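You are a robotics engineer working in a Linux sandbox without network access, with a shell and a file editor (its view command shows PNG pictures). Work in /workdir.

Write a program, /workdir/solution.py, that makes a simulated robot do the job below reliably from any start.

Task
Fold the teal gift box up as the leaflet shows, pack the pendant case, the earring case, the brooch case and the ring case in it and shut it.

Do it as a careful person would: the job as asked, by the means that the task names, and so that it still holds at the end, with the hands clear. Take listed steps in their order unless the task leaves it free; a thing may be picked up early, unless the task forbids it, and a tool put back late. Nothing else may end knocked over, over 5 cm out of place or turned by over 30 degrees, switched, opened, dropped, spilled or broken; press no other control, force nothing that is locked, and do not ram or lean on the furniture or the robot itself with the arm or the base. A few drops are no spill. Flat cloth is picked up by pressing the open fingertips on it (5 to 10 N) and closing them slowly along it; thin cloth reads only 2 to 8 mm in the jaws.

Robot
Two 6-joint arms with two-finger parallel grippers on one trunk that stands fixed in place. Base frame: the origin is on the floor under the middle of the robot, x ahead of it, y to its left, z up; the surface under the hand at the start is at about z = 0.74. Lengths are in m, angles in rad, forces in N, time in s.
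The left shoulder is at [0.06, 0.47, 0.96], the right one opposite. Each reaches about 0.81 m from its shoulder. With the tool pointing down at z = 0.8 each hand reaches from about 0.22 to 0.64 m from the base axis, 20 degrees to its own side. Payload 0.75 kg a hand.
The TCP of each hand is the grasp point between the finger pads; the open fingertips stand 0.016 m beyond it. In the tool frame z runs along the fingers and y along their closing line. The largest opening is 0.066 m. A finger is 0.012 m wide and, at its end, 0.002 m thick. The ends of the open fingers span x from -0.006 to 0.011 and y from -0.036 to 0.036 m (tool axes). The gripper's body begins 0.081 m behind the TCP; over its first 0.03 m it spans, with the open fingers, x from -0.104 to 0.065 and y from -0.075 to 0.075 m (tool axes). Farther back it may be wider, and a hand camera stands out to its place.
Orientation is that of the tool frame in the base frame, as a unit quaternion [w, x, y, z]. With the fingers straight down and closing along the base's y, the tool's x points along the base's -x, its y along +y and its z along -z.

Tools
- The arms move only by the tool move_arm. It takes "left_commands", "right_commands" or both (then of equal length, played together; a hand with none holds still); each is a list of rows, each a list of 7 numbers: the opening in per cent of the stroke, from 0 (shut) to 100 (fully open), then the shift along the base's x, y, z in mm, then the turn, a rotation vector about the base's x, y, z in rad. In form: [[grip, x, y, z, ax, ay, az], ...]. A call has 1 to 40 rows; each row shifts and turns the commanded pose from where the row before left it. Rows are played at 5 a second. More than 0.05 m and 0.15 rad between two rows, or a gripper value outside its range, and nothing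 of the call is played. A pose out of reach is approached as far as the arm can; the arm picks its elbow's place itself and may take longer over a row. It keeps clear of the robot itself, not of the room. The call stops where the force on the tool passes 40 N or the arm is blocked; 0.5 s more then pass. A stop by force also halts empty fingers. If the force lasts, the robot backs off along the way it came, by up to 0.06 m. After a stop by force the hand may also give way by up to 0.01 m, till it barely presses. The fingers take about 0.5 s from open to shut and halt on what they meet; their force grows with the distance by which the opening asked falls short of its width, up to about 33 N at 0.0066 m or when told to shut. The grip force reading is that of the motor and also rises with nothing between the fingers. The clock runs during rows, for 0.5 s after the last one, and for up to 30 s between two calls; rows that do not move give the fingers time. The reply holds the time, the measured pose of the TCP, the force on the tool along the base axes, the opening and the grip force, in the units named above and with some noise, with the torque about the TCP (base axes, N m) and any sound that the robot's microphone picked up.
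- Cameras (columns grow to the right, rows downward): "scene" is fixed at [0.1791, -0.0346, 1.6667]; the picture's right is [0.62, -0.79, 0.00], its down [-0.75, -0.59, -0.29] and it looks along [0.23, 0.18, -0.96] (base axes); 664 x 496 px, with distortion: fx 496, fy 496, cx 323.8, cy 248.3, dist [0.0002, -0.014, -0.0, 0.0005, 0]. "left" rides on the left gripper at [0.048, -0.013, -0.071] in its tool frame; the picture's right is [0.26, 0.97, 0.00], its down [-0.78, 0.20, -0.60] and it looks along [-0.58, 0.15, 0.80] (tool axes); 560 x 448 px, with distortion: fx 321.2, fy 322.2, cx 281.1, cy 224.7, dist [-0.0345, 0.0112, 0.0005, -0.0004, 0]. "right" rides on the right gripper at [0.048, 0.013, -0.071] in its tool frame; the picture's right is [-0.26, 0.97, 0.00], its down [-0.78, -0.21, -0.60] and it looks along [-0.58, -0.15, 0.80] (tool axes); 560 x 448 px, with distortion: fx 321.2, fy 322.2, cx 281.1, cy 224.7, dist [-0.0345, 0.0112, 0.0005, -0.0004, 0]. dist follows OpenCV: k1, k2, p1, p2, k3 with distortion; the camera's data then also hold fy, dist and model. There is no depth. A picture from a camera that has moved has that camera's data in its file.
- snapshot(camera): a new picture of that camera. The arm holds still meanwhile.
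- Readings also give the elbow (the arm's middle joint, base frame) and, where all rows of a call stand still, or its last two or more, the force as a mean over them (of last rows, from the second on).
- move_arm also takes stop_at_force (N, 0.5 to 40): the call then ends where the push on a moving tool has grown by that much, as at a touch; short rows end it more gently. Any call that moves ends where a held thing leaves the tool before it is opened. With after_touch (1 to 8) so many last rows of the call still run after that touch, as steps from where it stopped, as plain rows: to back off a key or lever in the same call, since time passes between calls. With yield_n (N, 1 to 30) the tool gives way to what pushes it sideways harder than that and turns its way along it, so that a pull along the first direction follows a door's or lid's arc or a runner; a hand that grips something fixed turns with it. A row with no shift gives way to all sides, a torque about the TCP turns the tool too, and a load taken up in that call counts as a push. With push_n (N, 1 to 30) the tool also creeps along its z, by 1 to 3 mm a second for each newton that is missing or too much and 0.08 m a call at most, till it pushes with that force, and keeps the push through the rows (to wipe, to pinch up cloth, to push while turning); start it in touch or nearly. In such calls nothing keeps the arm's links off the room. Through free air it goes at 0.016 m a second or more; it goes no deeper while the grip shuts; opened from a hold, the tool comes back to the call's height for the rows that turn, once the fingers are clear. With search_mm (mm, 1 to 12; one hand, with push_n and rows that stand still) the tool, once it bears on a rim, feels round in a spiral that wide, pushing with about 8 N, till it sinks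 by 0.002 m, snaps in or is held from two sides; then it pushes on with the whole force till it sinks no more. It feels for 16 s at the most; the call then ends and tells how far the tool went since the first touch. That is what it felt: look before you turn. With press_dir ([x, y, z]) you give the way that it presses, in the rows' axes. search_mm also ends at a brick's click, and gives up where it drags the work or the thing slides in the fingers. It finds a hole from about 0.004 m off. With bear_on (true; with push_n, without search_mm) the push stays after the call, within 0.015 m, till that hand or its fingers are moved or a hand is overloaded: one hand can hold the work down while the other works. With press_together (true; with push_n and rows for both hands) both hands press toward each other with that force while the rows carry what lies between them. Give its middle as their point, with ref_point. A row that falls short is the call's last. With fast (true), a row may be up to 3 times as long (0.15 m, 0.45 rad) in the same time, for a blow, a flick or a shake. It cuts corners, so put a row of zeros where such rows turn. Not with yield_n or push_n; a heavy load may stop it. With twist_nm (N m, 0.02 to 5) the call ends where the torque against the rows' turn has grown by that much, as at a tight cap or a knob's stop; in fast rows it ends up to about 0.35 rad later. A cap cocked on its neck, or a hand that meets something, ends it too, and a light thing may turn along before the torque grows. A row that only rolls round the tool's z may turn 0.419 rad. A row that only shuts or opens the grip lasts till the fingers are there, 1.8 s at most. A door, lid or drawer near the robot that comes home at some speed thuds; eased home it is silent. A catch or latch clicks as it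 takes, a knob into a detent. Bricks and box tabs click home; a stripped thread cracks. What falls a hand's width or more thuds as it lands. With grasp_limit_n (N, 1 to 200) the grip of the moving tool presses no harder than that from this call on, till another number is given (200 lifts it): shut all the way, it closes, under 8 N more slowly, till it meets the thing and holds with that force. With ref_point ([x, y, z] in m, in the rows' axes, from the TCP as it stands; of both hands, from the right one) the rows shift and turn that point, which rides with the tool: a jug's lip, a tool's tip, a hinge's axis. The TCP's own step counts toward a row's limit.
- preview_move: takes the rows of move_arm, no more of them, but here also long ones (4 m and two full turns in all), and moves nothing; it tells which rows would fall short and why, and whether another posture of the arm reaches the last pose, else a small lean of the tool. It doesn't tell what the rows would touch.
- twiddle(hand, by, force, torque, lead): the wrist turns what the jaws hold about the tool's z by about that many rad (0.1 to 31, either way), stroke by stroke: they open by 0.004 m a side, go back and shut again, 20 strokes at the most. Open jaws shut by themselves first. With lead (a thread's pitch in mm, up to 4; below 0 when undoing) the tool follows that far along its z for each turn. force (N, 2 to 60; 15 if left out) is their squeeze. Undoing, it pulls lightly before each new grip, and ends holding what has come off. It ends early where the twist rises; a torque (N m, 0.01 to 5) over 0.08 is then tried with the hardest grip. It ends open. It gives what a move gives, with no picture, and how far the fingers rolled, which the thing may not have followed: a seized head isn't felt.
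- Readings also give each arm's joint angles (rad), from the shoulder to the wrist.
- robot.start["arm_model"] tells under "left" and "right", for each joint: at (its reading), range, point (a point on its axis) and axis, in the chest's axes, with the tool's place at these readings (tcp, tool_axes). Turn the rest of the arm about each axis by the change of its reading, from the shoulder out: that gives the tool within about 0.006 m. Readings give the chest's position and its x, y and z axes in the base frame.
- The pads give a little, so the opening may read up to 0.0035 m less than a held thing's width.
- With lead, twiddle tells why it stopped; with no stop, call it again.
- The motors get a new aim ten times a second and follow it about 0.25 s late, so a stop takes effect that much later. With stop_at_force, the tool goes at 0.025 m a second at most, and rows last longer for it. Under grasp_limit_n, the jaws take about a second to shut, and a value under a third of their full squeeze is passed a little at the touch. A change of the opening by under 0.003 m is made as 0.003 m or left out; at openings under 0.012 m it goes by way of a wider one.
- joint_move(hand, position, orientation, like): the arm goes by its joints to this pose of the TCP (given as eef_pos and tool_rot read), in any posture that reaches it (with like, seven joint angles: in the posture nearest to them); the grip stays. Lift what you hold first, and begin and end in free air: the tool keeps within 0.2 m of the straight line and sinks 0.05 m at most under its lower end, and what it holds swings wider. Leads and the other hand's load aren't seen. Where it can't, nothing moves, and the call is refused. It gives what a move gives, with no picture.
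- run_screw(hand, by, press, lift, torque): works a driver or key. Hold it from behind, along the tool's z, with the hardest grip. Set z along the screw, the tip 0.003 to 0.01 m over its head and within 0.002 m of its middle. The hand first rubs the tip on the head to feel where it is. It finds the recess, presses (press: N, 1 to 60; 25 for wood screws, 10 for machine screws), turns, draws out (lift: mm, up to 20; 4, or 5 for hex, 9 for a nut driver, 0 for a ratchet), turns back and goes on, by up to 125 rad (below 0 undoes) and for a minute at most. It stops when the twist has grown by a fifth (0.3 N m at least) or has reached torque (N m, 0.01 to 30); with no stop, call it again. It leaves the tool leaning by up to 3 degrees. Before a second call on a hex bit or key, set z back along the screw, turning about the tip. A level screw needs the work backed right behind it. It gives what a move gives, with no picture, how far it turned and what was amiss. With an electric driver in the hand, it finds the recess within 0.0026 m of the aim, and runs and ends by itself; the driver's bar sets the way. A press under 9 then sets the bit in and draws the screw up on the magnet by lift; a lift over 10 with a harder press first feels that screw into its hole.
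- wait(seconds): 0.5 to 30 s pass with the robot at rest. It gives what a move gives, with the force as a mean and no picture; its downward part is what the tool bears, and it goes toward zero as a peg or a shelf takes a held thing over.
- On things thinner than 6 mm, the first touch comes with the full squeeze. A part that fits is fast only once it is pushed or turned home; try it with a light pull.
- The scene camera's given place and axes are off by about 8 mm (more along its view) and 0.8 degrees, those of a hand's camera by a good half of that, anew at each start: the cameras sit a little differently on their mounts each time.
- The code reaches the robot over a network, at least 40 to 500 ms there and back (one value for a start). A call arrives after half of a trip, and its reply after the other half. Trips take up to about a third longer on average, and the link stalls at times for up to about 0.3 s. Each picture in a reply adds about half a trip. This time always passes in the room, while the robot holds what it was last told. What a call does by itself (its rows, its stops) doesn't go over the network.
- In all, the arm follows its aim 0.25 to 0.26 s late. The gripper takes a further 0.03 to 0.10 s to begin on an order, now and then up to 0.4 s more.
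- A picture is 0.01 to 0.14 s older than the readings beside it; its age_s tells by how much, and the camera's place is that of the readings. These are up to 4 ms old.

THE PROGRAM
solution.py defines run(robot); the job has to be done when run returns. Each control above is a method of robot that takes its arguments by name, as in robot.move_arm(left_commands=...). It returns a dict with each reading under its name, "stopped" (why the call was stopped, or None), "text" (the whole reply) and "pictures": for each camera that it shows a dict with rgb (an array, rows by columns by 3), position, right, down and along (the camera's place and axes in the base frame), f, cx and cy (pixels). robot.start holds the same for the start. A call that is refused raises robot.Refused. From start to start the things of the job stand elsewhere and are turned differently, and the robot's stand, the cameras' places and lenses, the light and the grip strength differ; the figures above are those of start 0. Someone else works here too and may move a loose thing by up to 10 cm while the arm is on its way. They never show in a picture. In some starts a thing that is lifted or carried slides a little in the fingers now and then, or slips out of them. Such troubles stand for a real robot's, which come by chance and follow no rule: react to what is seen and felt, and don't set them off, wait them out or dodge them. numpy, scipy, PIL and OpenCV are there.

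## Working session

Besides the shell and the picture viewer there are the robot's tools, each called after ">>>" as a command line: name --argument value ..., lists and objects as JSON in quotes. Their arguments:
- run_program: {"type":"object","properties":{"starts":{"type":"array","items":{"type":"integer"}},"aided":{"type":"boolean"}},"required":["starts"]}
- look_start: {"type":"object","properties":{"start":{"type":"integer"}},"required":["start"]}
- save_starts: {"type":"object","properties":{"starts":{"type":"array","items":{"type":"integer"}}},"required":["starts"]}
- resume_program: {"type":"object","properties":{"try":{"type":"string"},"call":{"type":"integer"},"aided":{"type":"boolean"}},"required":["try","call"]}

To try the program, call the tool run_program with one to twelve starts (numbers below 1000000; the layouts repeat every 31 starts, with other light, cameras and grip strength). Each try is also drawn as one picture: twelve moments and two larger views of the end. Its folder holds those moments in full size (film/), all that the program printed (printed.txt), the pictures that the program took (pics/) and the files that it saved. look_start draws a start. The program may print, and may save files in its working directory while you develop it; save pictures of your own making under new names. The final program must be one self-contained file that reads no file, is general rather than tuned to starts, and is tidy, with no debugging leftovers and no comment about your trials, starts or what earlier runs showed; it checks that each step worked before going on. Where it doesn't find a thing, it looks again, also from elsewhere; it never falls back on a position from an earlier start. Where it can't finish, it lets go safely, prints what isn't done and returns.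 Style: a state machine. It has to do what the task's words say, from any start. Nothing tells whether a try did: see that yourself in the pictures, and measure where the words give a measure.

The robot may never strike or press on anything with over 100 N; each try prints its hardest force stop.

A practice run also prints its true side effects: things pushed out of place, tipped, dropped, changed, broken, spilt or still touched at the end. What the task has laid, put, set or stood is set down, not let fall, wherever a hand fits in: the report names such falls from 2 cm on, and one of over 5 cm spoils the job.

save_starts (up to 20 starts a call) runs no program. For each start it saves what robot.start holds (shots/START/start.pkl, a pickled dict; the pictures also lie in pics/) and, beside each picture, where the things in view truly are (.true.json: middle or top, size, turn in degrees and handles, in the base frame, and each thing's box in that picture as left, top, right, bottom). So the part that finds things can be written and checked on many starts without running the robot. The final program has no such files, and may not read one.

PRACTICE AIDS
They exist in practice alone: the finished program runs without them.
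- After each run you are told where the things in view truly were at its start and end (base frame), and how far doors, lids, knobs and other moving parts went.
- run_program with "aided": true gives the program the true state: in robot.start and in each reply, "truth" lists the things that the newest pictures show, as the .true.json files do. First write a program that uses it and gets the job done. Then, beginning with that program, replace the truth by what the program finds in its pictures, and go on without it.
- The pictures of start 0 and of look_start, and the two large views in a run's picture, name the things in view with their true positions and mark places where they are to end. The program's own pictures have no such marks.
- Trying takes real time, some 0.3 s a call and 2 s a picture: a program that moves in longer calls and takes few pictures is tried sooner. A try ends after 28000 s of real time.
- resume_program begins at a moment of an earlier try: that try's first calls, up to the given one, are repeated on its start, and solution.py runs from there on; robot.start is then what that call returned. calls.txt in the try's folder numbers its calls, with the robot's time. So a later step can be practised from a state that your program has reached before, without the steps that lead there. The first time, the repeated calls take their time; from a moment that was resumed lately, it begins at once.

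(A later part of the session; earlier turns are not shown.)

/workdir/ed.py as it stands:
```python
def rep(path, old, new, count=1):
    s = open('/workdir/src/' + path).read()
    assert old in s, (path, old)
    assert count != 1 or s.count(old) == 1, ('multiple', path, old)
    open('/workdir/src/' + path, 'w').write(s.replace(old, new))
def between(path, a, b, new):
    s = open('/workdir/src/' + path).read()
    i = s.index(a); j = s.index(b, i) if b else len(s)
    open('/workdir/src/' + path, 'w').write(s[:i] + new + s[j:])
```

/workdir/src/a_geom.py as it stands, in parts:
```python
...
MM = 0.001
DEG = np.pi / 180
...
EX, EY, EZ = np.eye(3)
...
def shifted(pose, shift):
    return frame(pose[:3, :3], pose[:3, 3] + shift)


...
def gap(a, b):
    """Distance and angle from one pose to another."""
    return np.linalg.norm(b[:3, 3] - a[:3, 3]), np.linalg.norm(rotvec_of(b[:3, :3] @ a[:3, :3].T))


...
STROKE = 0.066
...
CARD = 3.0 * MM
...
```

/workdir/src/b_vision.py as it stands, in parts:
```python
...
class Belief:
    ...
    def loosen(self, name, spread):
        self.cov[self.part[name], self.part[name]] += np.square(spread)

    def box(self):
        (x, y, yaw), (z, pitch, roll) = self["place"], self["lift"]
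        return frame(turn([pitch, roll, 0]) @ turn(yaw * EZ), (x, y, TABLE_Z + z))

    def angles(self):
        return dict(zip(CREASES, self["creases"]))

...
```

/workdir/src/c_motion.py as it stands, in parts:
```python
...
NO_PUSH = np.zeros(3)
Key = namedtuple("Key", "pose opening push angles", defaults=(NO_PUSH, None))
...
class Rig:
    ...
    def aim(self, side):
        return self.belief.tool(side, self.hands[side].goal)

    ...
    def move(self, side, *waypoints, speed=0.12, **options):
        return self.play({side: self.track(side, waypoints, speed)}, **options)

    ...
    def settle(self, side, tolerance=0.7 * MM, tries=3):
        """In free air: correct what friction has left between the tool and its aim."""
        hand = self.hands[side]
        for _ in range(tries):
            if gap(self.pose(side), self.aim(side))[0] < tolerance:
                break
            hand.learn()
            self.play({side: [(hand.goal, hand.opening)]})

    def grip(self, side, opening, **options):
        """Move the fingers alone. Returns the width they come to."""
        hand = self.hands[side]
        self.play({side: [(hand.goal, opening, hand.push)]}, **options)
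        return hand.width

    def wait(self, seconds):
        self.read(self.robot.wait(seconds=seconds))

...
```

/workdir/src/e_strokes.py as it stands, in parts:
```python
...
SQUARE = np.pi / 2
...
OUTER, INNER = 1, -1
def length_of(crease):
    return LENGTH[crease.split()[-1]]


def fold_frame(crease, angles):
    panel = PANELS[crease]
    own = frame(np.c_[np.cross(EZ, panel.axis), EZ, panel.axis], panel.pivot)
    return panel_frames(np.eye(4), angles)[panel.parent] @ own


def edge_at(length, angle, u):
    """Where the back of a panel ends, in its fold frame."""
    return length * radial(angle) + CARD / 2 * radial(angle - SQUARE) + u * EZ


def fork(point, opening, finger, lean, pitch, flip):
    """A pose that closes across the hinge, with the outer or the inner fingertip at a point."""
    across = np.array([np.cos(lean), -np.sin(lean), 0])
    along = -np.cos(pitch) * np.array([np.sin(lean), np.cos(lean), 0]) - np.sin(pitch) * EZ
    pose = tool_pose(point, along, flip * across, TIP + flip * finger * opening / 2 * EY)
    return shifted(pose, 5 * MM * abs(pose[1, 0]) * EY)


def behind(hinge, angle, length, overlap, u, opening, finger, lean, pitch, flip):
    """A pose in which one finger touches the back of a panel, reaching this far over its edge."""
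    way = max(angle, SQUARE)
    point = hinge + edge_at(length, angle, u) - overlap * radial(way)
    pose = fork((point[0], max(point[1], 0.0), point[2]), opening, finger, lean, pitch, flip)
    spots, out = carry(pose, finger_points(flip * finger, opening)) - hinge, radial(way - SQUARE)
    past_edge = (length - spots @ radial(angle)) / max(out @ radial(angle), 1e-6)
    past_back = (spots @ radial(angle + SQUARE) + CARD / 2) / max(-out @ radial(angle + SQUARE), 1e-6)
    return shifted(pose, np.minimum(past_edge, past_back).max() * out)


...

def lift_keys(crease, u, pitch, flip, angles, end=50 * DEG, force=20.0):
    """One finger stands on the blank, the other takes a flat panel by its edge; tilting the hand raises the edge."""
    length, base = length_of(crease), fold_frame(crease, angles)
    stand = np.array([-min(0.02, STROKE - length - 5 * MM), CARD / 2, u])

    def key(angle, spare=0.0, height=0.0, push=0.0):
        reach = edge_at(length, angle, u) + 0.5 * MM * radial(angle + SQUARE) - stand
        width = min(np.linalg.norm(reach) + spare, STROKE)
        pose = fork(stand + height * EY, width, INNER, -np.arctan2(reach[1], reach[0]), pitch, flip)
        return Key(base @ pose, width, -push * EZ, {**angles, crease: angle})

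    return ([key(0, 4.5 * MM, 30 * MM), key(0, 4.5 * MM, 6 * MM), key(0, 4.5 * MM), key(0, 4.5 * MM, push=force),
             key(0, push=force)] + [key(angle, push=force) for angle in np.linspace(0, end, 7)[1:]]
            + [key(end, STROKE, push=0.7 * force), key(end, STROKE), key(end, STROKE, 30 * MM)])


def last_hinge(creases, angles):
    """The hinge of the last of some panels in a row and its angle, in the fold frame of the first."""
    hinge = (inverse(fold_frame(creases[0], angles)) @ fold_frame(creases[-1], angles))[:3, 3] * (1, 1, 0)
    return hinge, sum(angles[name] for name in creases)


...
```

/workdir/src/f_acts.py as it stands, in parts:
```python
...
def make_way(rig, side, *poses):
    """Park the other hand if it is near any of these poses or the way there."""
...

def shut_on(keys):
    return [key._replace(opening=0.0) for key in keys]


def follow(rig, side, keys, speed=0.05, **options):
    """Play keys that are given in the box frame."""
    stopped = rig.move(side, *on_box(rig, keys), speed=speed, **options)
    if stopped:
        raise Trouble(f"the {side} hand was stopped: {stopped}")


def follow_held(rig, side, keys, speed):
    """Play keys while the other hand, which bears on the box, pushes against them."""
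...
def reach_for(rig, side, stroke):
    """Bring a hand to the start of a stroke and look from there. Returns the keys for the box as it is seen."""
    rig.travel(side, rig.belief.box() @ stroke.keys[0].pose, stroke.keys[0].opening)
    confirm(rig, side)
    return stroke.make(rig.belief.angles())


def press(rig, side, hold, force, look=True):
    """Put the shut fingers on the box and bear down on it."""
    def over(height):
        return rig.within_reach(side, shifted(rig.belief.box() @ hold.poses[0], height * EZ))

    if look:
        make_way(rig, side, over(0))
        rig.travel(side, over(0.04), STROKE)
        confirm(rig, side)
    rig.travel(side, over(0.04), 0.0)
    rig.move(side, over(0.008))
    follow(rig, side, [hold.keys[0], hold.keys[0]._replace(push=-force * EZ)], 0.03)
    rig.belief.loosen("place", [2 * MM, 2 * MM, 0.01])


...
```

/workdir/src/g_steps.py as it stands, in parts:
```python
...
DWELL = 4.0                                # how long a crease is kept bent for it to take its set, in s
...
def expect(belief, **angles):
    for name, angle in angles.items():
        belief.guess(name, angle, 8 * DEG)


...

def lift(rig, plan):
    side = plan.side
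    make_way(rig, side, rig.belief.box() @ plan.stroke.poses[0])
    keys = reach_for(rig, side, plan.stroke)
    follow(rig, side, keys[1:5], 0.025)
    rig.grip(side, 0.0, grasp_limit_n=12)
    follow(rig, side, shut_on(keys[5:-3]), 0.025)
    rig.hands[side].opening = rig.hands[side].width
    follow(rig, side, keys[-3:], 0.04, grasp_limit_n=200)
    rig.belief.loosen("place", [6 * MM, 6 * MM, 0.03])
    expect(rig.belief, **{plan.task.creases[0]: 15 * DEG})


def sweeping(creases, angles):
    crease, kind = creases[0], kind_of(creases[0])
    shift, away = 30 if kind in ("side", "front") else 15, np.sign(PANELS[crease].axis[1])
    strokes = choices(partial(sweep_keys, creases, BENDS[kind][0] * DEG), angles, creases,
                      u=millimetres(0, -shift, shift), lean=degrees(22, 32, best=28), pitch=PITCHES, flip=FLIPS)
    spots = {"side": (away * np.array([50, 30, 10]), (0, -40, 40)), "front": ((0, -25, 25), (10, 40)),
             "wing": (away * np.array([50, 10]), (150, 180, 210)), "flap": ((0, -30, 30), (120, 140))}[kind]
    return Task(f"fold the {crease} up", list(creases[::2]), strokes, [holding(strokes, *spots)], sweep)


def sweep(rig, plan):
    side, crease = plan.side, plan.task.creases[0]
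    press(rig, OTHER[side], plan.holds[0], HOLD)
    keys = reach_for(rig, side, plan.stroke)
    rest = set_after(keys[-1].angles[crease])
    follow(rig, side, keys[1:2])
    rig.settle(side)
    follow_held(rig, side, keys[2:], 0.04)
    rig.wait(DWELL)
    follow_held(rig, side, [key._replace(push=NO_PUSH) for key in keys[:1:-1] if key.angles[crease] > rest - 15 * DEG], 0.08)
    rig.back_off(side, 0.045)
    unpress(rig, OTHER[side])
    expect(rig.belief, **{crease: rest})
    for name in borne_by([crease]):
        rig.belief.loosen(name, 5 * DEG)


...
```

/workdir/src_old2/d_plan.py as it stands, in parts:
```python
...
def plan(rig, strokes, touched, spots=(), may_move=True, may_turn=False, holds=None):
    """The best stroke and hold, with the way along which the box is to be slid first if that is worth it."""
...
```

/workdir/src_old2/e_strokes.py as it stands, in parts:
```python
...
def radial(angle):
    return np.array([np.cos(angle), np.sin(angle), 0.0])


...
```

```bash
cd /workdir && python3 - <<'EOF'
from ed import *
rep('c_motion.py', "if gap(self.pose(side), self.aim(side))[0] < tolerance:", "if gap(self.pose(side), self.aim(side))[0] < tolerance or np.linalg.norm(hand.force) > 12:")
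rep('c_motion.py', '''    def grip(self, side, opening''', '''    def bear(self, side, force):
        """In touch: push down, and harder until the force reads as much."""
        hand = self.hands[side]
        for _ in range(3):
            lacking = force - hand.force[2] if hand.push[2] else force
            if lacking > 3:
                self.move(side, Key(self.aim(side), hand.opening, hand.push - (min(lacking, 8) if hand.push[2] else force) * EZ))

    def grip(self, side, opening''')
between('c_motion.py', '    def bear(self', '    def grip(self', '''    def bear(self, side, force):
        """Of a hand that pushes down: push harder until the force reads as much."""
        hand = self.hands[side]
        for _ in range(2):
            if hand.force[2] < force - 3:
                self.move(side, Key(self.aim(side), hand.opening, hand.push - min(force - hand.force[2], 8) * EZ))

''')
between('e_strokes.py', 'def lift_keys', 'def last_hinge', '''def lift_keys(crease, u, pitch, flip, angles, end=50 * DEG):
    """One finger stands on the blank, the other takes a flat panel by its edge; tilting the hand raises the edge."""
    length, base = length_of(crease), fold_frame(crease, angles)
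    stand = np.array([-min(0.02, STROKE - length - 5 * MM), CARD / 2, u])

    def key(angle, spare=0.0, height=0.0):
        reach = edge_at(length, angle, u) + 0.5 * MM * radial(angle + SQUARE) - stand
        width = min(np.linalg.norm(reach) + spare, STROKE)
        pose = fork(stand + height * EY, width, INNER, -np.arctan2(reach[1], reach[0]), pitch, flip)
        return Key(base @ pose, width, angles={**angles, crease: angle})

    return ([key(0, 4.5 * MM, height * MM) for height in (30, 6, 0)] + [key(angle) for angle in np.linspace(0, end, 7)]
            + [key(end, STROKE, height * MM) for height in (4, 30)])


''')
rep('e_strokes.py', "max(point[1], 0.0)", "max(point[1], 3 * MM)")
rep('f_acts.py', '''def shut_on(keys):
    return [key._replace(opening=0.0) for key in keys]
''', '''def shut_on(keys):
    return [key._replace(opening=0.0) for key in keys]


def pushing(keys, push):
    return [key._replace(push=push) for key in keys]
''')
rep('f_acts.py', '''    follow(rig, side, [hold.keys[0], hold.keys[0]._replace(push=-force * EZ)], 0.03)
''', '''    follow(rig, side, hold.keys[:1] + pushing(hold.keys[:1], -force * EZ), 0.03)
    rig.bear(side, force)
''')
between('g_steps.py', 'def lift(rig', 'def sweeping', '''def lift(rig, plan):
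    side, hand = plan.side, rig.hands[plan.side]
    make_way(rig, side, rig.belief.box() @ plan.stroke.poses[0])
    keys = reach_for(rig, side, plan.stroke)
    follow(rig, side, keys[1:3] + pushing(keys[2:4], -20 * EZ), 0.025)
    rig.bear(side, 21)
    rig.grip(side, 0.0, grasp_limit_n=12)
    follow(rig, side, pushing(shut_on(keys[4:-2]), hand.push), 0.025)
    rig.grip(side, hand.width + 3.5 * MM, grasp_limit_n=200)
    follow(rig, side, keys[-2:], 0.04)
    rig.belief.loosen("place", [6 * MM, 6 * MM, 0.03])
    expect(rig.belief, **{plan.task.creases[0]: 15 * DEG})


''')
rep('g_steps.py', '''    follow(rig, side, keys[1:2])
    rig.settle(side)
    follow_held(rig, side, keys[2:], 0.04)
    rig.wait(DWELL)
    follow_held(rig, side, [key._replace(push=NO_PUSH) for key in keys[:1:-1] if key.angles[crease] > rest - 15 * DEG], 0.08)''',
'''    follow(rig, side, [keys[1]._replace(pose=shifted(keys[1].pose, 5 * MM * EZ))])
    rig.settle(side)
    follow_held(rig, side, keys[1:], 0.04)
    rig.wait(DWELL)
    follow_held(rig, side, pushing([key for key in keys[:1:-1] if key.angles[crease] > rest - 15 * DEG], NO_PUSH), 0.06)''')
EOF
echo "SPLIT=('inner wall down','shut')" > x0.py && ./mk.sh x0.py && echo ok
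```

```text
ok
```

>>> run_program --starts '[14]' --aided true

```text
start 14: the program ran to its end; ended at 1395 s after 519 calls; force stops 0; side effects: none; picture: runs/059_start14/film.png
truly, at the start (base frame, m): teal gift box middle [0.374, 0.113, 0.741], turned -55.0 degrees; pendant case middle [0.412, -0.235, 0.752], turned 6.0 degrees; teal gift box inside top [0.376, 0.114, 0.743], turned -55.0 degrees; earring case middle [0.494, -0.232, 0.752], turned -4.0 degrees; brooch case middle [0.409, -0.155, 0.752], turned -1.0 degrees; ring case middle [0.491, -0.152, 0.752], turned 10.0 degrees; order tray middle [0.451, -0.193, 0.744], turned 2.0 degrees; polishing cloth middle [0.458, -0.447, 0.756], its own corners [[0.374, -0.413, 0.741], [0.354, -0.495, 0.742], [0.524, -0.445, 0.741], [0.495, -0.322, 0.741]], 32% lying open; teal gift box front wall middle [0.303, 0.063, 0.741], turned to -0.0 degrees (shut 90.0, open 0.0); teal gift box wall top middle [0.284, 0.05, 0.741], turned to -0.0 degrees (shut 90.0, open 0.0); teal gift box inner wall middle [0.265, 0.037, 0.741], turned to 0.0 degrees (shut 90.0, open 0.0); teal gift box left front ear middle [0.241, 0.15, 0.741], turned to -0.0 degrees (shut 90.0, open 0.0); teal gift box left side middle [0.313, 0.2, 0.741], turned to 0.0 degrees (shut 90.0, open 0.0); teal gift box right front ear middle [0.363, -0.025, 0.741], turned to -0.0 degrees (shut 90.0, open 0.0); teal gift box right side middle [0.435, 0.026, 0.741], turned to 0.0 degrees (shut 90.0, open 0.0); teal gift box back wall middle [0.445, 0.163, 0.741], turned to -0.0 degrees (shut 90.0, open 0.0)
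truly, at the end (base frame, m): teal gift box middle [0.352, -0.134, 0.759], turned -1.0 degrees; pendant case middle [0.413, -0.234, 0.752], turned 5.0 degrees; teal gift box inside top [0.352, -0.132, 0.761], turned -1.0 degrees; earring case middle [0.495, -0.232, 0.752], turned -5.0 degrees; ring case middle [0.493, -0.153, 0.752], turned 9.0 degrees; polishing cloth middle [0.458, -0.447, 0.756], its own corners [[0.374, -0.413, 0.741], [0.354, -0.495, 0.742], [0.524, -0.445, 0.741], [0.495, -0.322, 0.741]], 32% lying open; folded work t-shirt middle [0.422, 0.541, 0.769], turned -89.0 degrees; folded work t-shirt middle [0.428, 0.534, 0.749], turned -92.0 degrees; teal gift box wall top middle [0.348, -0.224, 0.801], turned to 16.4 degrees (shut 90.0, open 0.0); teal gift box inner wall middle [0.348, -0.21, 0.818], turned to 64.6 degrees (shut 90.0, open 0.0); teal gift box front wall middle [0.35, -0.212, 0.782], turned to 50.5 degrees (shut 90.0, open 0.0); teal gift box left front ear middle [0.285, -0.197, 0.785], turned to 80.7 degrees (shut 90.0, open 0.0); teal gift box right front ear middle [0.415, -0.197, 0.791], turned to 87.2 degrees (shut 90.0, open 0.0); order tray middle [0.452, -0.193, 0.744], turned 1.0 degrees; teal gift box left side middle [0.262, -0.13, 0.775], turned to 82.5 degrees (shut 90.0, open 0.0); teal gift box right side middle [0.441, -0.134, 0.783], turned to 80.8 degrees (shut 90.0, open 0.0)
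truly, parts that move: teal gift box front wall turns from 90 (shut) to 0 (open) degrees: -0 at the start, -0.1 to 92.1 on the way, 50.5 at the end; teal gift box wall top turns from 90 (shut) to 0 (open) degrees: -0 at the start, -0 to 32.9 on the way, 16.4 at the end; teal gift box inner wall turns from 90 (shut) to 0 (open) degrees: 0 at the start, -1.1 to 116.6 on the way, 64.6 at the end; teal gift box left front ear turns from 90 (shut) to 0 (open) degrees: -0 at the start, -21.3 to 132.5 on the way, 80.7 at the end; teal gift box left side turns from 90 (shut) to 0 (open) degrees: 0 at the start, 0 to 143.7 on the way, 82.5 at the end; teal gift box right front ear turns from 90 (shut) to 0 (open) degrees: -0 at the start, -12.2 to 148.6 on the way, 87.2 at the end; teal gift box right side turns from 90 (shut) to 0 (open) degrees: 0 at the start, 0 to 140.1 on the way, 80.8 at the end; teal gift box back wall turns from 90 (shut) to 0 (open) degrees: -0 at the start, -1.1 to 1.6 on the way, 1.3 at the end
Not done: folding the box, packing the pendant case, packing the earring case, packing the brooch case, packing the ring case, shutting the lid (the front of the box is not to be seen).
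```

```bash
cd /workdir && ./LG
```

```text
 29 PLAN 0s lift the left side left 0.40 [0.0, 0.0, 1.0] []  
 38  look l ok 134/158 0.99 B 373 113 y-55.1 Ls 24 ['Ls 24(8)'] | T 375 113 741 y-55 t0 Ls 22 
 38 PLAN 1s fold the left side up left 0.22 [2.601, 0.0, 0.559, 0.524, 1.0] [([51, -44, 19], [0.349, 5.236, 1.571])]  
 58  look l ok 218/244 0.98 B 376 112 y-56.3 Ls 82 ['Ls 84(10)'] | T 377 114 741 y-56 t0 Ls 83 
 58 PLAN 0s lift the right side left 0.10 [0.0, 0.0, 1.0] []  
 67  look l ok 157/163 0.99 B 374 112 y-56.2 Rs 17 ['Rs 12(5)'] | T 377 115 741 y-56 t0 Rs 23 OFF [('Rs', 17, '23')]
 67 PLAN 1s fold the right side up right 0.28 [2.601, 0.03, 0.559, 0.262, -1.0] [([-46, 40, 19], [0.0, 0.0, 0.0])]  
 86  look r ok 179/195 0.98 B 370 114 y-57.5 Rs 81 ['Rs 81(11)'] | T 375 116 741 y-57 t0 Rs 81 
 86 PLAN 1s fold the right front ear in right 0.25 [2.653, -0.262, -1.0] [([0, 89, 19], [0.0, 0.0, 1.571])]  
   ! 99 move_arm stopped in row 5 (right hand): the held thing left the tool; the commanded pose is now the measured one ['stopped in row 5 (right hand): the held thing left the tool; the commanded po
100 TROUBLE the right hand was stopped: stopped in row 5 (right hand): the held thing left the tool; the commanded pose is now the measured one
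110  look l ok 101/119 0.98 B 411 122 y-74.4 RF 69 ['RF 69(13)'] | T 415 127 742 y-74 t0 RF 70 
110 PLAN 1s fold the right front ear in right 0.27 [2.653, -0.262, -1.0] [([-44, 85, 19], [0.0, 0.0, 3.142])]  
112  look l FAIL 40/69 0.99 B 411 122 y-74.4   | T 415 127 742 y-74 t0 RF 70? 
129  look r ok 181/203 0.98 B 412 123 y-74.5 RF 86 ['RF 87(9)'] | T 415 127 742 y-74 t0 RF 87 
129 PLAN 1s fold the left back ear in left 0.31 [2.653, -0.262, -1.0] [([42, -89, 18], [0.349, 5.236, 0.0])]  
147  look l ok 171/186 0.98 B 412 123 y-73.4 LB 87 ['LB 87(12)'] | T 413 127 742 y-74 t0 LB 86 
147 PLAN 2s fold the right back ear in left 0.28 [2.653, 0.0, -1.0] [([-1, -89, 19], [0.349, 4.712, 1.571])] 5 [337.1 123.1 -23.4]
149 PLAN 2s fold the right back ear in left 0.28 [2.653, 0.0, -1.0] [([-1, -89, 19], [0.349, 4.712, 1.571])] 5 [337.  123.3 -23.5]
158 PLAN 1s fold the right back ear in left 0.37 [2.653, 0.0, -1.0] [([-1, -89, 19], [0.349, 4.712, 1.571])]  
177  look l ok 98/115 0.99 B 335 127 y-24.3 RB 87 ['RB 90(16)'] | T 338 130 742 y-24 t0 RB 87 
177 PLAN 1s fold the left front ear in right 0.27 [2.653, -0.262, 1.0] [([0, 89, 19], [0.0, 0.0, 1.571])] 4 [380.4  82.2  15.7]
179 PLAN 1s fold the left front ear in right 0.27 [2.653, -0.262, 1.0] [([0, 89, 19], [0.0, 0.0, 1.571])] 4 [380.6  82.1  15.7]
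188 PLAN 0s fold the left front ear in right 0.34 [2.653, -0.262, 1.0] [([0, 89, 19], [0.0, 0.0, 1.571])]  
   ! 198 move_arm stopped in row 36 (right hand): the arm was blocked; the commanded pose is now the measured one ['stopped in row 36 (right hand): the arm was blocked; the commanded pose is now the m
199 TROUBLE the right hand was stopped: stopped in row 36 (right hand): the arm was blocked; the commanded pose is now the measured one
207  look s FAIL 187/352 0.93 B 380 85 y15.4   | T 370 28 745 y26 t2 LF 101? 
209  look l FAIL 46/193 0.97 B 380 85 y15.4 LF -7 ['LF 111(1)', 'LF 0(0)', 'LF 0(0)'] | T 370 28 745 y26 t2 LF 75 OFF [('Ls', 83, '75'), ('LF', -7, '75')]
212  look r FAIL 162/314 0.95 B 380 85 y15.4 LF -7 ['LF 84(0)', 'LF 72(8)', 'LF 72(8)'] | T 370 28 745 y26 t2 LF 75 OFF [('Ls', 83, '75'), ('LF', -7, '75')]
214  look l FAIL 115/223 0.98 B 380 85 y15.4 LF -7 ['LF 0(7)', 'LF 66(3)', 'LF 75(5)'] | T 370 28 745 y26 t2 LF 75 OFF [('Ls', 83, '75'), ('LF', -7, '75')]
217  look r FAIL 148/248 0.97 B 380 85 y15.4 LF -7 ['LF 90(4)', 'LF 78(8)', 'LF 78(8)'] | T 370 28 745 y26 t2 LF 75 OFF [('Ls', 83, '75'), ('LF', -7, '75')]
219  look s FAIL 202/340 0.93 B 380 85 y15.4 LF -7 ['LF 15(0)', 'LF 84(3)', 'LF 84(3)'] | T 370 28 745 y26 t2 LF 75? 
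219 TROUBLE the left front ear of the box is not to be seen
222  look s FAIL 184/352 0.93 B 380 85 y15.4   | T 370 28 745 y26 t2 LF 75? 
224  look l FAIL 47/200 0.96 B 380 85 y15.4 LF -7 ['LF 108(1)', 'LF 0(1)', 'LF 0(1)'] | T 370 28 745 y26 t2 LF 75 OFF [('Ls', 83, '75'), ('LF', -7, '75')]
227  look r FAIL 166/319 0.96 B 380 85 y15.4 LF -7 ['LF 84(1)', 'LF 78(9)', 'LF 78(9)'] | T 370 28 745 y26 t2 LF 75 OFF [('Ls', 83, '75'), ('LF', -7, '75')]
229  look l FAIL 117/222 0.98 B 380 85 y15.4 LF -7 ['LF 0(7)', 'LF 57(2)', 'LF 75(5)'] | T 370 28 745 y26 t2 LF 75 OFF [('Ls', 83, '75'), ('LF', -7, '75')]
232  look r FAIL 132/240 0.98 B 380 85 y15.4 LF -7 ['LF 87(3)', 'LF 102(3)', 'LF 102(3)'] | T 370 28 745 y26 t2 LF 75 OFF [('Ls', 83, '75'), ('LF', -7, '75')]
234  look s FAIL 198/338 0.93 B 380 85 y15.4 LF -7 ['LF 15(0)', 'LF 84(3)', 'LF 84(3)'] | T 370 28 745 y26 t2 LF 75? 
234 TROUBLE the left front ear of the box is not to be seen
237  look s FAIL 182/353 0.92 B 380 85 y15.4   | T 370 28 745 y26 t2 LF 75? 
239  look l FAIL 56/212 0.96 B 380 85 y15.4 LF -7 ['LF 108(1)', 'LF 0(0)', 'LF 0(0)'] | T 370 28 745 y26 t2 LF 75 OFF [('Ls', 83, '75'), ('LF', -7, '75')]
242  look r FAIL 168/321 0.96 B 380 85 y15.4 LF -7 ['LF 87(1)', 'LF 81(8)', 'LF 81(8)'] | T 370 28 745 y26 t2 LF 75 OFF [('Ls', 83, '75'), ('LF', -7, '75')]
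244  look l FAIL 114/220 0.98 B 380 85 y15.4 LF -7 ['LF 0(7)', 'LF 57(1)', 'LF 75(4)'] | T 370 28 745 y26 t2 LF 75 OFF [('Ls', 83, '75'), ('LF', -7, '75')]
247  look r FAIL 147/249 0.97 B 380 85 y15.4 LF -7 ['LF 87(4)', 'LF 78(5)', 'LF 78(5)'] | T 370 28 745 y26 t2 LF 75 OFF [('Ls', 83, '75'), ('LF', -7, '75')]
249  look s FAIL 201/339 0.92 B 380 85 y15.4 LF -7 ['LF 87(0)', 'LF 84(3)', 'LF 84(3)'] | T 370 28 745 y26 t2 LF 75? 
249 TROUBLE the left front ear of the box is not to be seen
252  look s FAIL 185/353 0.93 B 380 85 y15.4   | T 370 28 745 y26 t2 LF 75? 
254  look l FAIL 51/209 0.95 B 380 85 y15.4 LF -7 ['LF 105(1)', 'LF 0(0)', 'LF 0(0)'] | T 370 28 745 y26 t2 LF 75 OFF [('Ls', 83, '75'), ('LF', -7, '75')]
257  look r FAIL 163/323 0.94 B 380 85 y15.4 LF -7 ['LF 87(1)', 'LF 75(9)', 'LF 75(9)'] | T 370 28 745 y26 t2 LF 75 OFF [('Ls', 83, '75'), ('LF', -7, '75')]
259  look l FAIL 116/223 0.98 B 380 85 y15.4 LF -7 ['LF 0(7)', 'LF 66(3)', 'LF 72(4)'] | T 370 28 745 y26 t2 LF 75 OFF [('Ls', 83, '75'), ('LF', -7, '75')]
262  look r FAIL 132/236 0.98 B 380 85 y15.4 LF -7 ['LF 90(3)', 'LF 102(3)', 'LF 102(3)'] | T 370 28 745 y26 t2 LF 75 OFF [('Ls', 83, '75'), ('LF', -7, '75')]
264  look s FAIL 202/338 0.93 B 380 85 y15.4 LF -7 ['LF 15(0)', 'LF 84(3)', 'LF 84(3)'] | T 370 28 745 y26 t2 LF 75? 
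264 TROUBLE the left front ear of the box is not to be seen
267  look s FAIL 185/352 0.93 B 380 85 y15.4   | T 370 28 745 y26 t2 LF 75? 
269  look l FAIL 46/193 0.96 B 380 85 y15.4 LF -7 ['LF 105(0)', 'LF 0(0)', 'LF 0(0)'] | T 370 28 745 y26 t2 LF 75 OFF [('Ls', 83, '75'), ('LF', -7, '75')]
272  look r FAIL 158/318 0.96 B 380 85 y15.4 LF -7 ['LF 81(1)', 'LF 75(9)', 'LF 75(9)'] | T 370 28 745 y26 t2 LF 75 OFF [('Ls', 83, '75'), ('LF', -7, '75')]
274  look l FAIL 114/221 0.98 B 380 85 y15.4 LF -7 ['LF 0(7)', 'LF 66(3)', 'LF 75(4)'] | T 370 28 745 y26 t2 LF 75 OFF [('Ls', 83, '75'), ('LF', -7, '75')]
277  look r FAIL 136/240 0.97 B 380 85 y15.4 LF -7 ['LF 90(4)', 'LF 102(5)', 'LF 102(5)'] | T 370 28 745 y26 t2 LF 75 OFF [('Ls', 83, '75'), ('LF', -7, '75')]
279  look s FAIL 200/340 0.93 B 380 85 y15.4 LF -7 ['LF 15(0)', 'LF 84(3)', 'LF 84(3)'] | T 370 28 745 y26 t2 LF 75? 
279 TROUBLE the left front ear of the box is not to be seen
282  look s FAIL 187/352 0.93 B 380 85 y15.4   | T 370 28 745 y26 t2 LF 75? 
284  look l FAIL 61/186 0.93 B 380 85 y15.4 LF -7 ['LF 108(1)', 'LF 0(0)', 'LF 0(0)'] | T 370 28 745 y26 t2 LF 75 OFF [('Ls', 83, '75'), ('LF', -7, '75')]
287  look r FAIL 164/320 0.96 B 380 85 y15.4 LF -7 ['LF 81(0)', 'LF 78(8)', 'LF 78(8)'] | T 370 28 745 y26 t2 LF 75 OFF [('Ls', 83, '75'), ('LF', -7, '75')]
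289  look l FAIL 111/221 0.97 B 380 85 y15.4 LF -7 ['LF 0(7)', 'LF 57(2)', 'LF 72(0)'] | T 370 28 745 y26 t2 LF 75 OFF [('Ls', 83, '75'), ('LF', -7, '75')]
292  look r ok 147/245 0.97 B 364 25 y24.8 LF 76 ['LF 90(4)', 'LF 81(5)'] | T 370 28 745 y26 t2 LF 75 OFF [('Ls', 83, '75')]
292 PLAN 1s lift the inner right 0.25 [0.0, 0.0, -1.0] [] 5 [288.8 -20.  -15.2]
294  look s FAIL 189/347 0.94 B 364 25 y24.8   | T 370 28 745 y26 t2 fr 1? top 0? in 0? Ls 75? Rs 81? LF 75? 
294 PLAN 1s lift the inner right 0.25 [0.0, 0.0, -1.0] [] 5 [288.8 -20.  -15.2]
303  look l ok 87/119 0.99 B 288 -20 y-15.2   | T 291 -18 742 y-15 t0 fr 1 top 0 in 0 Ls 75 Rs 81 LF 75 OFF [('Ls', 83, '75')]
303 PLAN 0s lift the inner right 0.21 [0.0, -0.262, 1.0] []  
306  look r FAIL 11/27 0.99 B 288 -20 y-15.2   | T 291 -18 742 y-15 t0 fr 1 top 0 in 0 Ls 75 Rs 81 LF 75 OFF [('Ls', 83, '75')]
307  look s ok 81/94 0.98 B 289 -21 y-15.0   | T 291 -18 742 y-15 t0 fr 1 top 0 in 0 Ls 75 Rs 81 LF 75 OFF [('Ls', 83, '75')]
315  look r ok 99/142 0.98 B 289 -23 y-15.0 in 15 ['in 15(9)'] | T 291 -19 742 y-15 t0 fr -0 top 10 in -1 Ls 75? Rs 81 LF 75 OFF [('top', 0, '10'), ('in', 15, '-1')]
315 PLAN 1s fold the front up right 0.32 [1.396, -0.03, 0.559, -0.262, -1.0] [([-21, 40, 19], [0.0, 0.0, 0.0])]  
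318  look l ok 64/74 0.99 B 287 -21 y-15.3   | T 291 -19 742 y-15 t0 fr -0 top 10? in -1? Ls 75 Rs 81 LF 75 OFF [('Ls', 83, '75')]
323  look r ok 53/62 0.99 B 290 -21 y-15.4   | T 291 -20 741 y-15 t0 fr -0 top 10 in -1 Ls 75? Rs 81 LF 75? OFF [('top', -1, '10'), ('in', 16, '-1')]
335  look r ok 209/259 0.98 B 288 -20 y-14.8 fr 45 in 16 ['fr 45(54) in 15(22)'] | T 290 -19 741 y-15 t0 fr 43 top 13 in 1 Ls 75 Rs 81 LF 75 OFF [('Ls', 83, '75'), ('top', 0, '13'), ('in', 16, '1')]
335 PLAN 1s crease the inner wall right 0.24 [0.0, -0.262, -1.0] [([2, 94, 18], [0.349, 1.047, 0.0])]  
337  look l ok 63/67 1.00 B 288 -20 y-14.7   | T 290 -19 741 y-15 t0 fr 43? top 13 in 1 Ls 75 Rs 81 LF 75? OFF [('Ls', 83, '75'), ('top', 0, '13'), ('in', 16, '1')]
342  look r ok 72/95 0.98 B 288 -22 y-14.9   | T 291 -20 741 y-15 t0 fr 43 top 13 in 1 Ls 75? Rs 81? LF 75 OFF [('top', -1, '13'), ('in', 15, '1')]
353  look r ok 151/162 0.98 B 287 -21 y-14.5 in 50 fr 36 ['in 66(1) fr 0(4)'] | T 291 -20 742 y-15 t0 fr 34 top 16 in 34 Ls 75 Rs 81 LF 75 OFF [('Ls', 83, '75'), ('top', 0, '16'), ('in', 50, '34')]
356  look l ok 120/160 0.95 B 286 -22 y-14.5 in 51 fr 33 ['in 51(22) fr 33(18)'] | T 291 -20 742 y-15 t0 fr 34 top 16 in 34 Ls 75 Rs 81? LF 75 OFF [('Ls', 83, '75'), ('top', 3, '16'), ('in', 51, '34')
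356 PLAN 2s fold the inner wall down right 0.17 [-0.015, 0.559, 0.0, -1.0] [([-20, 55, 17], [0.698, 1.047, 1.571]), ([-77, -61, 65], [0.698, 2.618, 3.142])] 6 [376.3  23.4   5.5]
358  look s ok 189/219 0.97 B 287 -22 y-14.6   | T 291 -20 742 y-15 t0 fr 34 top 16 in 34 Ls 75? Rs 81? LF 75? OFF [('top', 3, '16'), ('in', 51, '34')]
358 PLAN 2s fold the inner wall down right 0.17 [-0.015, 0.559, 0.0, -1.0] [([-20, 55, 17], [0.698, 1.047, 1.571]), ([-77, -61, 65], [0.698, 2.618, 3.142])] 6 [376.6  23.3   5.4]
360  look l ok 49/53 0.99 B 287 -22 y-14.7   | T 291 -20 742 y-15 t0 fr 34 top 16 in 34 Ls 75? Rs 81 LF 75? OFF [('top', 3, '16'), ('in', 51, '34')]
367  look l ok 122/155 0.99 B 374 22 y5.5   | T 378 25 741 y5 t0 fr 34 top 16 in 34 Ls 78 Rs 81 LF 75 OFF [('top', 3, '16'), ('in', 51, '34')]
367 PLAN 1s fold the inner wall down right 0.28 [-0.015, 0.559, 0.0, -1.0] [([-20, 55, 17], [0.698, 1.047, 1.571]), ([-77, -61, 65], [0.698, 2.618, 3.142])]  
374  look r FAIL 34/78 0.94 B 374 22 y4.8   | T 378 25 741 y5 t0 fr 34 top 16 in 34 Ls 78 Rs 81 LF 75? OFF [('top', 3, '16'), ('in', 51, '34')]
375  look s ok 187/303 0.93 B 373 22 y5.1   | T 378 25 741 y5 t0 fr 34 top 16 in 34 Ls 78 Rs 81 LF 75? OFF [('top', 2, '16'), ('in', 51, '34')]
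392  look r ok 237/253 0.97 B 374 22 y5.1 fr 54 in 63 ['fr 63(18) in 54(15)'] | T 378 25 742 y5 t0 fr 51 top 16 in 64 Ls 83 Rs 81 LF 81 
392 PLAN 2s fold the inner wall down right 0.27 [-0.015, 0.559, 0.0, -1.0] [([9, 57, 17], [0.698, 1.571, 4.712]), ([-77, -63, 65], [0.698, 3.142, 3.142])] 1 [389.   22.   -4.9]
394 PLAN 2s fold the inner wall down right 0.27 [-0.015, 0.559, 0.0, -1.0] [([9, 57, 17], [0.698, 1.571, 4.712]), ([-77, -63, 65], [0.698, 3.142, 3.142])] 1 [389.1  21.9  -4.9]
403 PLAN 1s fold the inner wall down right 0.29 [-0.015, 0.559, 0.0, -1.0] [([9, 57, 17], [0.698, 1.571, 4.712]), ([-77, -63, 65], [0.698, 3.142, 3.142])]  
405  look l FAIL 56/104 0.98 B 387 21 y-4.5   | T 389 24 741 y-4 t0 fr 50 top 16? in 64 Ls 83 Rs 81 LF 80 
   ! 417 move_arm stopped in row 2 (right hand): the held thing left the tool; the commanded pose is now the measured one ['stopped in row 2 (right hand): the held thing left the tool; the commanded p
419 TROUBLE the right hand was stopped: stopped in row 2 (right hand): the held thing left the tool; the commanded pose is now the measured one
   ! 426 move_arm stopped in row 10 (right hand): the held thing left the tool; the commanded pose is now the measured one ['stopped in row 10 (right hand): the held thing left the tool; the commanded
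430  look s FAIL 101/316 0.95 B 384 20 y-4.7   | T 352 -134 759 y-1 t6 fr 50 top 16 in 65 Ls 82 Rs 81? LF 81 
432  look l FAIL 70/262 0.98 B 384 20 y-4.7 fr 52 in 61 ['fr 36(11) in 3(5)', 'fr 96(2) in 0(2)', 'fr 96(2) in 0(2)'] | T 352 -134 759 y-1 t6 fr 50? top 16 in 65? Ls 82 Rs 81? LF 81? 
435  look r FAIL 52/183 0.98 B 384 20 y-4.7 fr 52 in 61 ['fr 3(7) in 0(3)', 'fr 93(0) in 0(0)', 'fr 93(0) in 0(0)'] | T 352 -134 759 y-1 t6 fr 50 top 16 in 65 Ls 82 Rs 81 LF 81 
437  look l FAIL 67/183 0.99 B 384 20 y-4.7 fr 52 in 61 ['fr 54(6) in 0(4)', 'fr 84(0) in 90(1)', 'fr 135(2) in 66(0)'] | T 352 -134 759 y-1 t6 fr 50 top 16 in 65 Ls 82 Rs 81? LF 81 
440  look r FAIL 91/157 0.99 B 384 20 y-4.7 fr 52 in 61 ['fr 9(15) in 0(5)', 'fr 0(0) in 0(0)', 'fr 0(0) in 0(0)'] | T 352 -134 759 y-1 t6 fr 50 top 16 in 65 Ls 82 Rs 81 LF 81 
442  look s FAIL 104/315 0.95 B 384 20 y-4.7 fr 52 in 61 ['fr 0(25) in 0(12)', 'fr 57(13) in 54(1)', 'fr 57(13) in 54(1)'] | T 352 -134 759 y-1 t6 fr 50 top 16 in 65 Ls 82 Rs 81 LF 81 
442 TROUBLE the front of the box is not to be seen
445  look s FAIL 102/315 0.95 B 384 20 y-4.7   | T 352 -134 759 y-1 t6 fr 50 top 16 in 65 Ls 82 Rs 81 LF 81 
447  look l FAIL 79/279 0.97 B 384 20 y-4.7 fr 52 in 61 ['fr 36(12) in 0(2)', 'fr 114(0) in 0(5)', 'fr 114(0) in 0(5)'] | T 352 -134 759 y-1 t6 fr 50? top 16 in 65 Ls 82 Rs 81? LF 81? 
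450  look r FAIL 50/185 0.98 B 384 20 y-4.7 fr 52 in 61 ['fr 6(12) in 0(5)', 'fr 0(0) in 0(0)', 'fr 0(0) in 0(0)'] | T 352 -134 759 y-1 t6 fr 50 top 16 in 65 Ls 82 Rs 81 LF 81 
452  look l FAIL 62/132 0.99 B 384 20 y-4.7 fr 52 in 61 ['fr 60(3) in 0(6)', 'fr 90(0) in 93(1)', 'fr 135(2) in 66(0)'] | T 352 -134 759 y-1 t6 fr 50 top 16 in 65 Ls 82 Rs 81? LF 81 
455  look r FAIL 89/158 0.99 B 384 20 y-4.7 fr 52 in 61 ['fr 9(14) in 0(5)', 'fr 0(0) in 0(0)', 'fr 0(0) in 0(0)'] | T 352 -134 759 y-1 t6 fr 50 top 16 in 65 Ls 82 Rs 81 LF 81 
457  look s FAIL 96/317 0.95 B 384 20 y-4.7 fr 52 in 61 ['fr 0(25) in 0(12)', 'fr 57(13) in 54(1)', 'fr 57(13) in 54(1)'] | T 352 -134 759 y-1 t6 fr 50 top 16 in 65 Ls 82 Rs 81 LF 81 
457 TROUBLE the front of the box is not to be seen
460  look s FAIL 104/315 0.95 B 384 20 y-4.7   | T 352 -134 759 y-1 t6 fr 50 top 16 in 65 Ls 82 Rs 81 LF 81 
462  look l FAIL 66/266 0.98 B 384 20 y-4.7 fr 52 in 61 ['fr 36(11) in 3(4)', 'fr 96(2) in 0(2)', 'fr 96(2) in 0(2)'] | T 352 -134 759 y-1 t6 fr 50? top 16 in 65 Ls 82 Rs 81? LF 81? 
465  look r FAIL 48/183 0.98 B 384 20 y-4.7 fr 52 in 61 ['fr 3(10) in 0(5)', 'fr 87(1) in 135(0)', 'fr 87(1) in 135(0)'] | T 352 -134 759 y-1 t6 fr 50 top 16 in 65 Ls 82 Rs 81 LF 81 
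467  look l FAIL 74/138 0.98 B 384 20 y-4.7 fr 52 in 61 ['fr 54(7) in 0(4)', 'fr 93(0) in 90(1)', 'fr 135(1) in 66(0)'] | T 352 -134 759 y-1 t6 fr 50 top 16 in 65 Ls 82 Rs 81? LF 81 
470  look r FAIL 89/159 0.99 B 384 20 y-4.7 fr 52 in 61 ['fr 9(15) in 0(5)', 'fr 0(0) in 0(0)', 'fr 0(0) in 0(0)'] | T 352 -134 759 y-1 t6 fr 50 top 16 in 65 Ls 82 Rs 81 LF 81 
472  look s FAIL 104/314 0.95 B 384 20 y-4.7 fr 52 in 61 ['fr 0(25) in 0(12)', 'fr 54(12) in 57(2)', 'fr 54(12) in 57(2)'] | T 352 -134 759 y-1 t6 fr 50 top 16 in 65 Ls 82 Rs 81 LF 81 
472 TROUBLE the front of the box is not to be seen
475  look s FAIL 103/315 0.95 B 384 20 y-4.7   | T 352 -134 759 y-1 t6 fr 50 top 16 in 65 Ls 82 Rs 81 LF 81 
477  look l FAIL 66/266 0.98 B 384 20 y-4.7 fr 52 in 61 ['fr 36(11) in 0(3)', 'fr 96(3) in 0(2)', 'fr 96(3) in 0(2)'] | T 352 -134 759 y-1 t6 fr 50? top 16 in 65 Ls 82 Rs 81? LF 81? 
480  look r FAIL 50/184 0.98 B 384 20 y-4.7 fr 52 in 61 ['fr 0(5) in 0(3)', 'fr 93(0) in 0(0)', 'fr 87(0) in 129(0)'] | T 352 -134 759 y-1 t6 fr 50 top 16 in 65 Ls 82 Rs 81 LF 81 
482  look l FAIL 63/182 0.99 B 384 20 y-4.7 fr 52 in 61 ['fr 57(4) in 0(5)', 'fr 84(0) in 90(1)', 'fr 135(2) in 66(0)'] | T 352 -134 759 y-1 t6 fr 50 top 16 in 65 Ls 82 Rs 81? LF 81 
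485  look r FAIL 88/159 0.99 B 384 20 y-4.7 fr 52 in 61 ['fr 9(15) in 0(5)', 'fr 0(0) in 0(0)', 'fr 0(0) in 0(0)'] | T 352 -134 759 y-1 t6 fr 50 top 16 in 65 Ls 82 Rs 81 LF 81 
487  look s FAIL 103/317 0.95 B 384 20 y-4.7 fr 52 in 61 ['fr 0(25) in 0(12)', 'fr 57(13) in 54(1)', 'fr 57(13) in 54(1)'] | T 352 -134 759 y-1 t6 fr 50 top 16 in 65 Ls 82 Rs 81 LF 81 
487 TROUBLE the front of the box is not to be seen
490  look s FAIL 99/315 0.95 B 384 20 y-4.7   | T 352 -134 759 y-1 t6 fr 50 top 16 in 65 Ls 82 Rs 81 LF 81 
492  look l FAIL 66/274 0.98 B 384 20 y-4.7 fr 52 in 61 ['fr 36(11) in 3(4)', 'fr 105(1) in 18(1)', 'fr 87(1) in 18(2)'] | T 352 -134 759 y-1 t6 fr 50? top 16 in 65 Ls 82 Rs 81? LF 81? 
495  look r FAIL 50/183 0.98 B 384 20 y-4.7 fr 52 in 61 ['fr 3(10) in 0(6)', 'fr 93(0) in 0(0)', 'fr 93(0) in 0(0)'] | T 352 -134 759 y-1 t6 fr 50 top 16 in 65 Ls 82 Rs 81 LF 81 
497  look l FAIL 58/128 0.98 B 384 20 y-4.7 fr 52 in 61 ['fr 57(4) in 0(4)', 'fr 84(0) in 90(1)', 'fr 81(0) in 90(1)'] | T 352 -134 759 y-1 t6 fr 50 top 16 in 65 Ls 82 Rs 81? LF 81 
500  look r FAIL 90/159 0.99 B 384 20 y-4.7 fr 52 in 61 ['fr 9(16) in 0(6)', 'fr 0(0) in 0(0)', 'fr 0(0) in 0(0)'] | T 352 -134 759 y-1 t6 fr 50 top 16 in 65 Ls 82 Rs 81 LF 81 
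502  look s FAIL 105/314 0.95 B 384 20 y-4.7 fr 52 in 61 ['fr 0(25) in 0(12)', 'fr 54(12) in 57(2)', 'fr 54(12) in 57(2)'] | T 352 -134 759 y-1 t6 fr 50 top 16 in 65 Ls 82 Rs 81 LF 81 
502 TROUBLE the front of the box is not to be seen
505  look s FAIL 101/316 0.95 B 384 20 y-4.7   | T 352 -134 759 y-1 t6 fr 50 top 16 in 65 Ls 82 Rs 81 LF 81 
507  look l FAIL 73/266 0.98 B 384 20 y-4.7 fr 52 in 61 ['fr 36(11) in 3(4)', 'fr 93(1) in 6(2)', 'fr 93(1) in 6(2)'] | T 352 -134 759 y-1 t6 fr 50? top 16 in 65 Ls 82 Rs 81? LF 81? 
510  look r FAIL 51/184 0.98 B 384 20 y-4.7 fr 52 in 61 ['fr 0(5) in 0(3)', 'fr 87(1) in 120(0)', 'fr 87(1) in 120(0)'] | T 352 -134 759 y-1 t6 fr 50 top 16 in 65 Ls 82 Rs 81 LF 81 
512  look l FAIL 65/132 0.99 B 384 20 y-4.7 fr 52 in 61 ['fr 54(7) in 0(4)', 'fr 90(0) in 90(1)', 'fr 135(1) in 66(0)'] | T 352 -134 759 y-1 t6 fr 50 top 16 in 65 Ls 82 Rs 81? LF 81 
515  look r FAIL 93/159 0.99 B 384 20 y-4.7 fr 52 in 61 ['fr 9(13) in 0(5)', 'fr 0(0) in 0(0)', 'fr 0(0) in 0(0)'] | T 352 -134 759 y-1 t6 fr 50 top 16 in 65 Ls 82 Rs 81 LF 81 
517  look s FAIL 97/317 0.95 B 384 20 y-4.7 fr 52 in 61 ['fr 0(25) in 0(12)', 'fr 57(13) in 54(1)', 'fr 57(13) in 54(1)'] | T 352 -134 759 y-1 t6 fr 50 top 16 in 65 Ls 82 Rs 81 LF 81 
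517 GIVE UP the front of the box is not to be seen
END 519 {'fold the right front ear in': 2, 'fold the inner wall down': 2} ['the right hand was stopped: stopped in row 5 (right hand): the held thing left the tool; the commanded pose is now the measu
```

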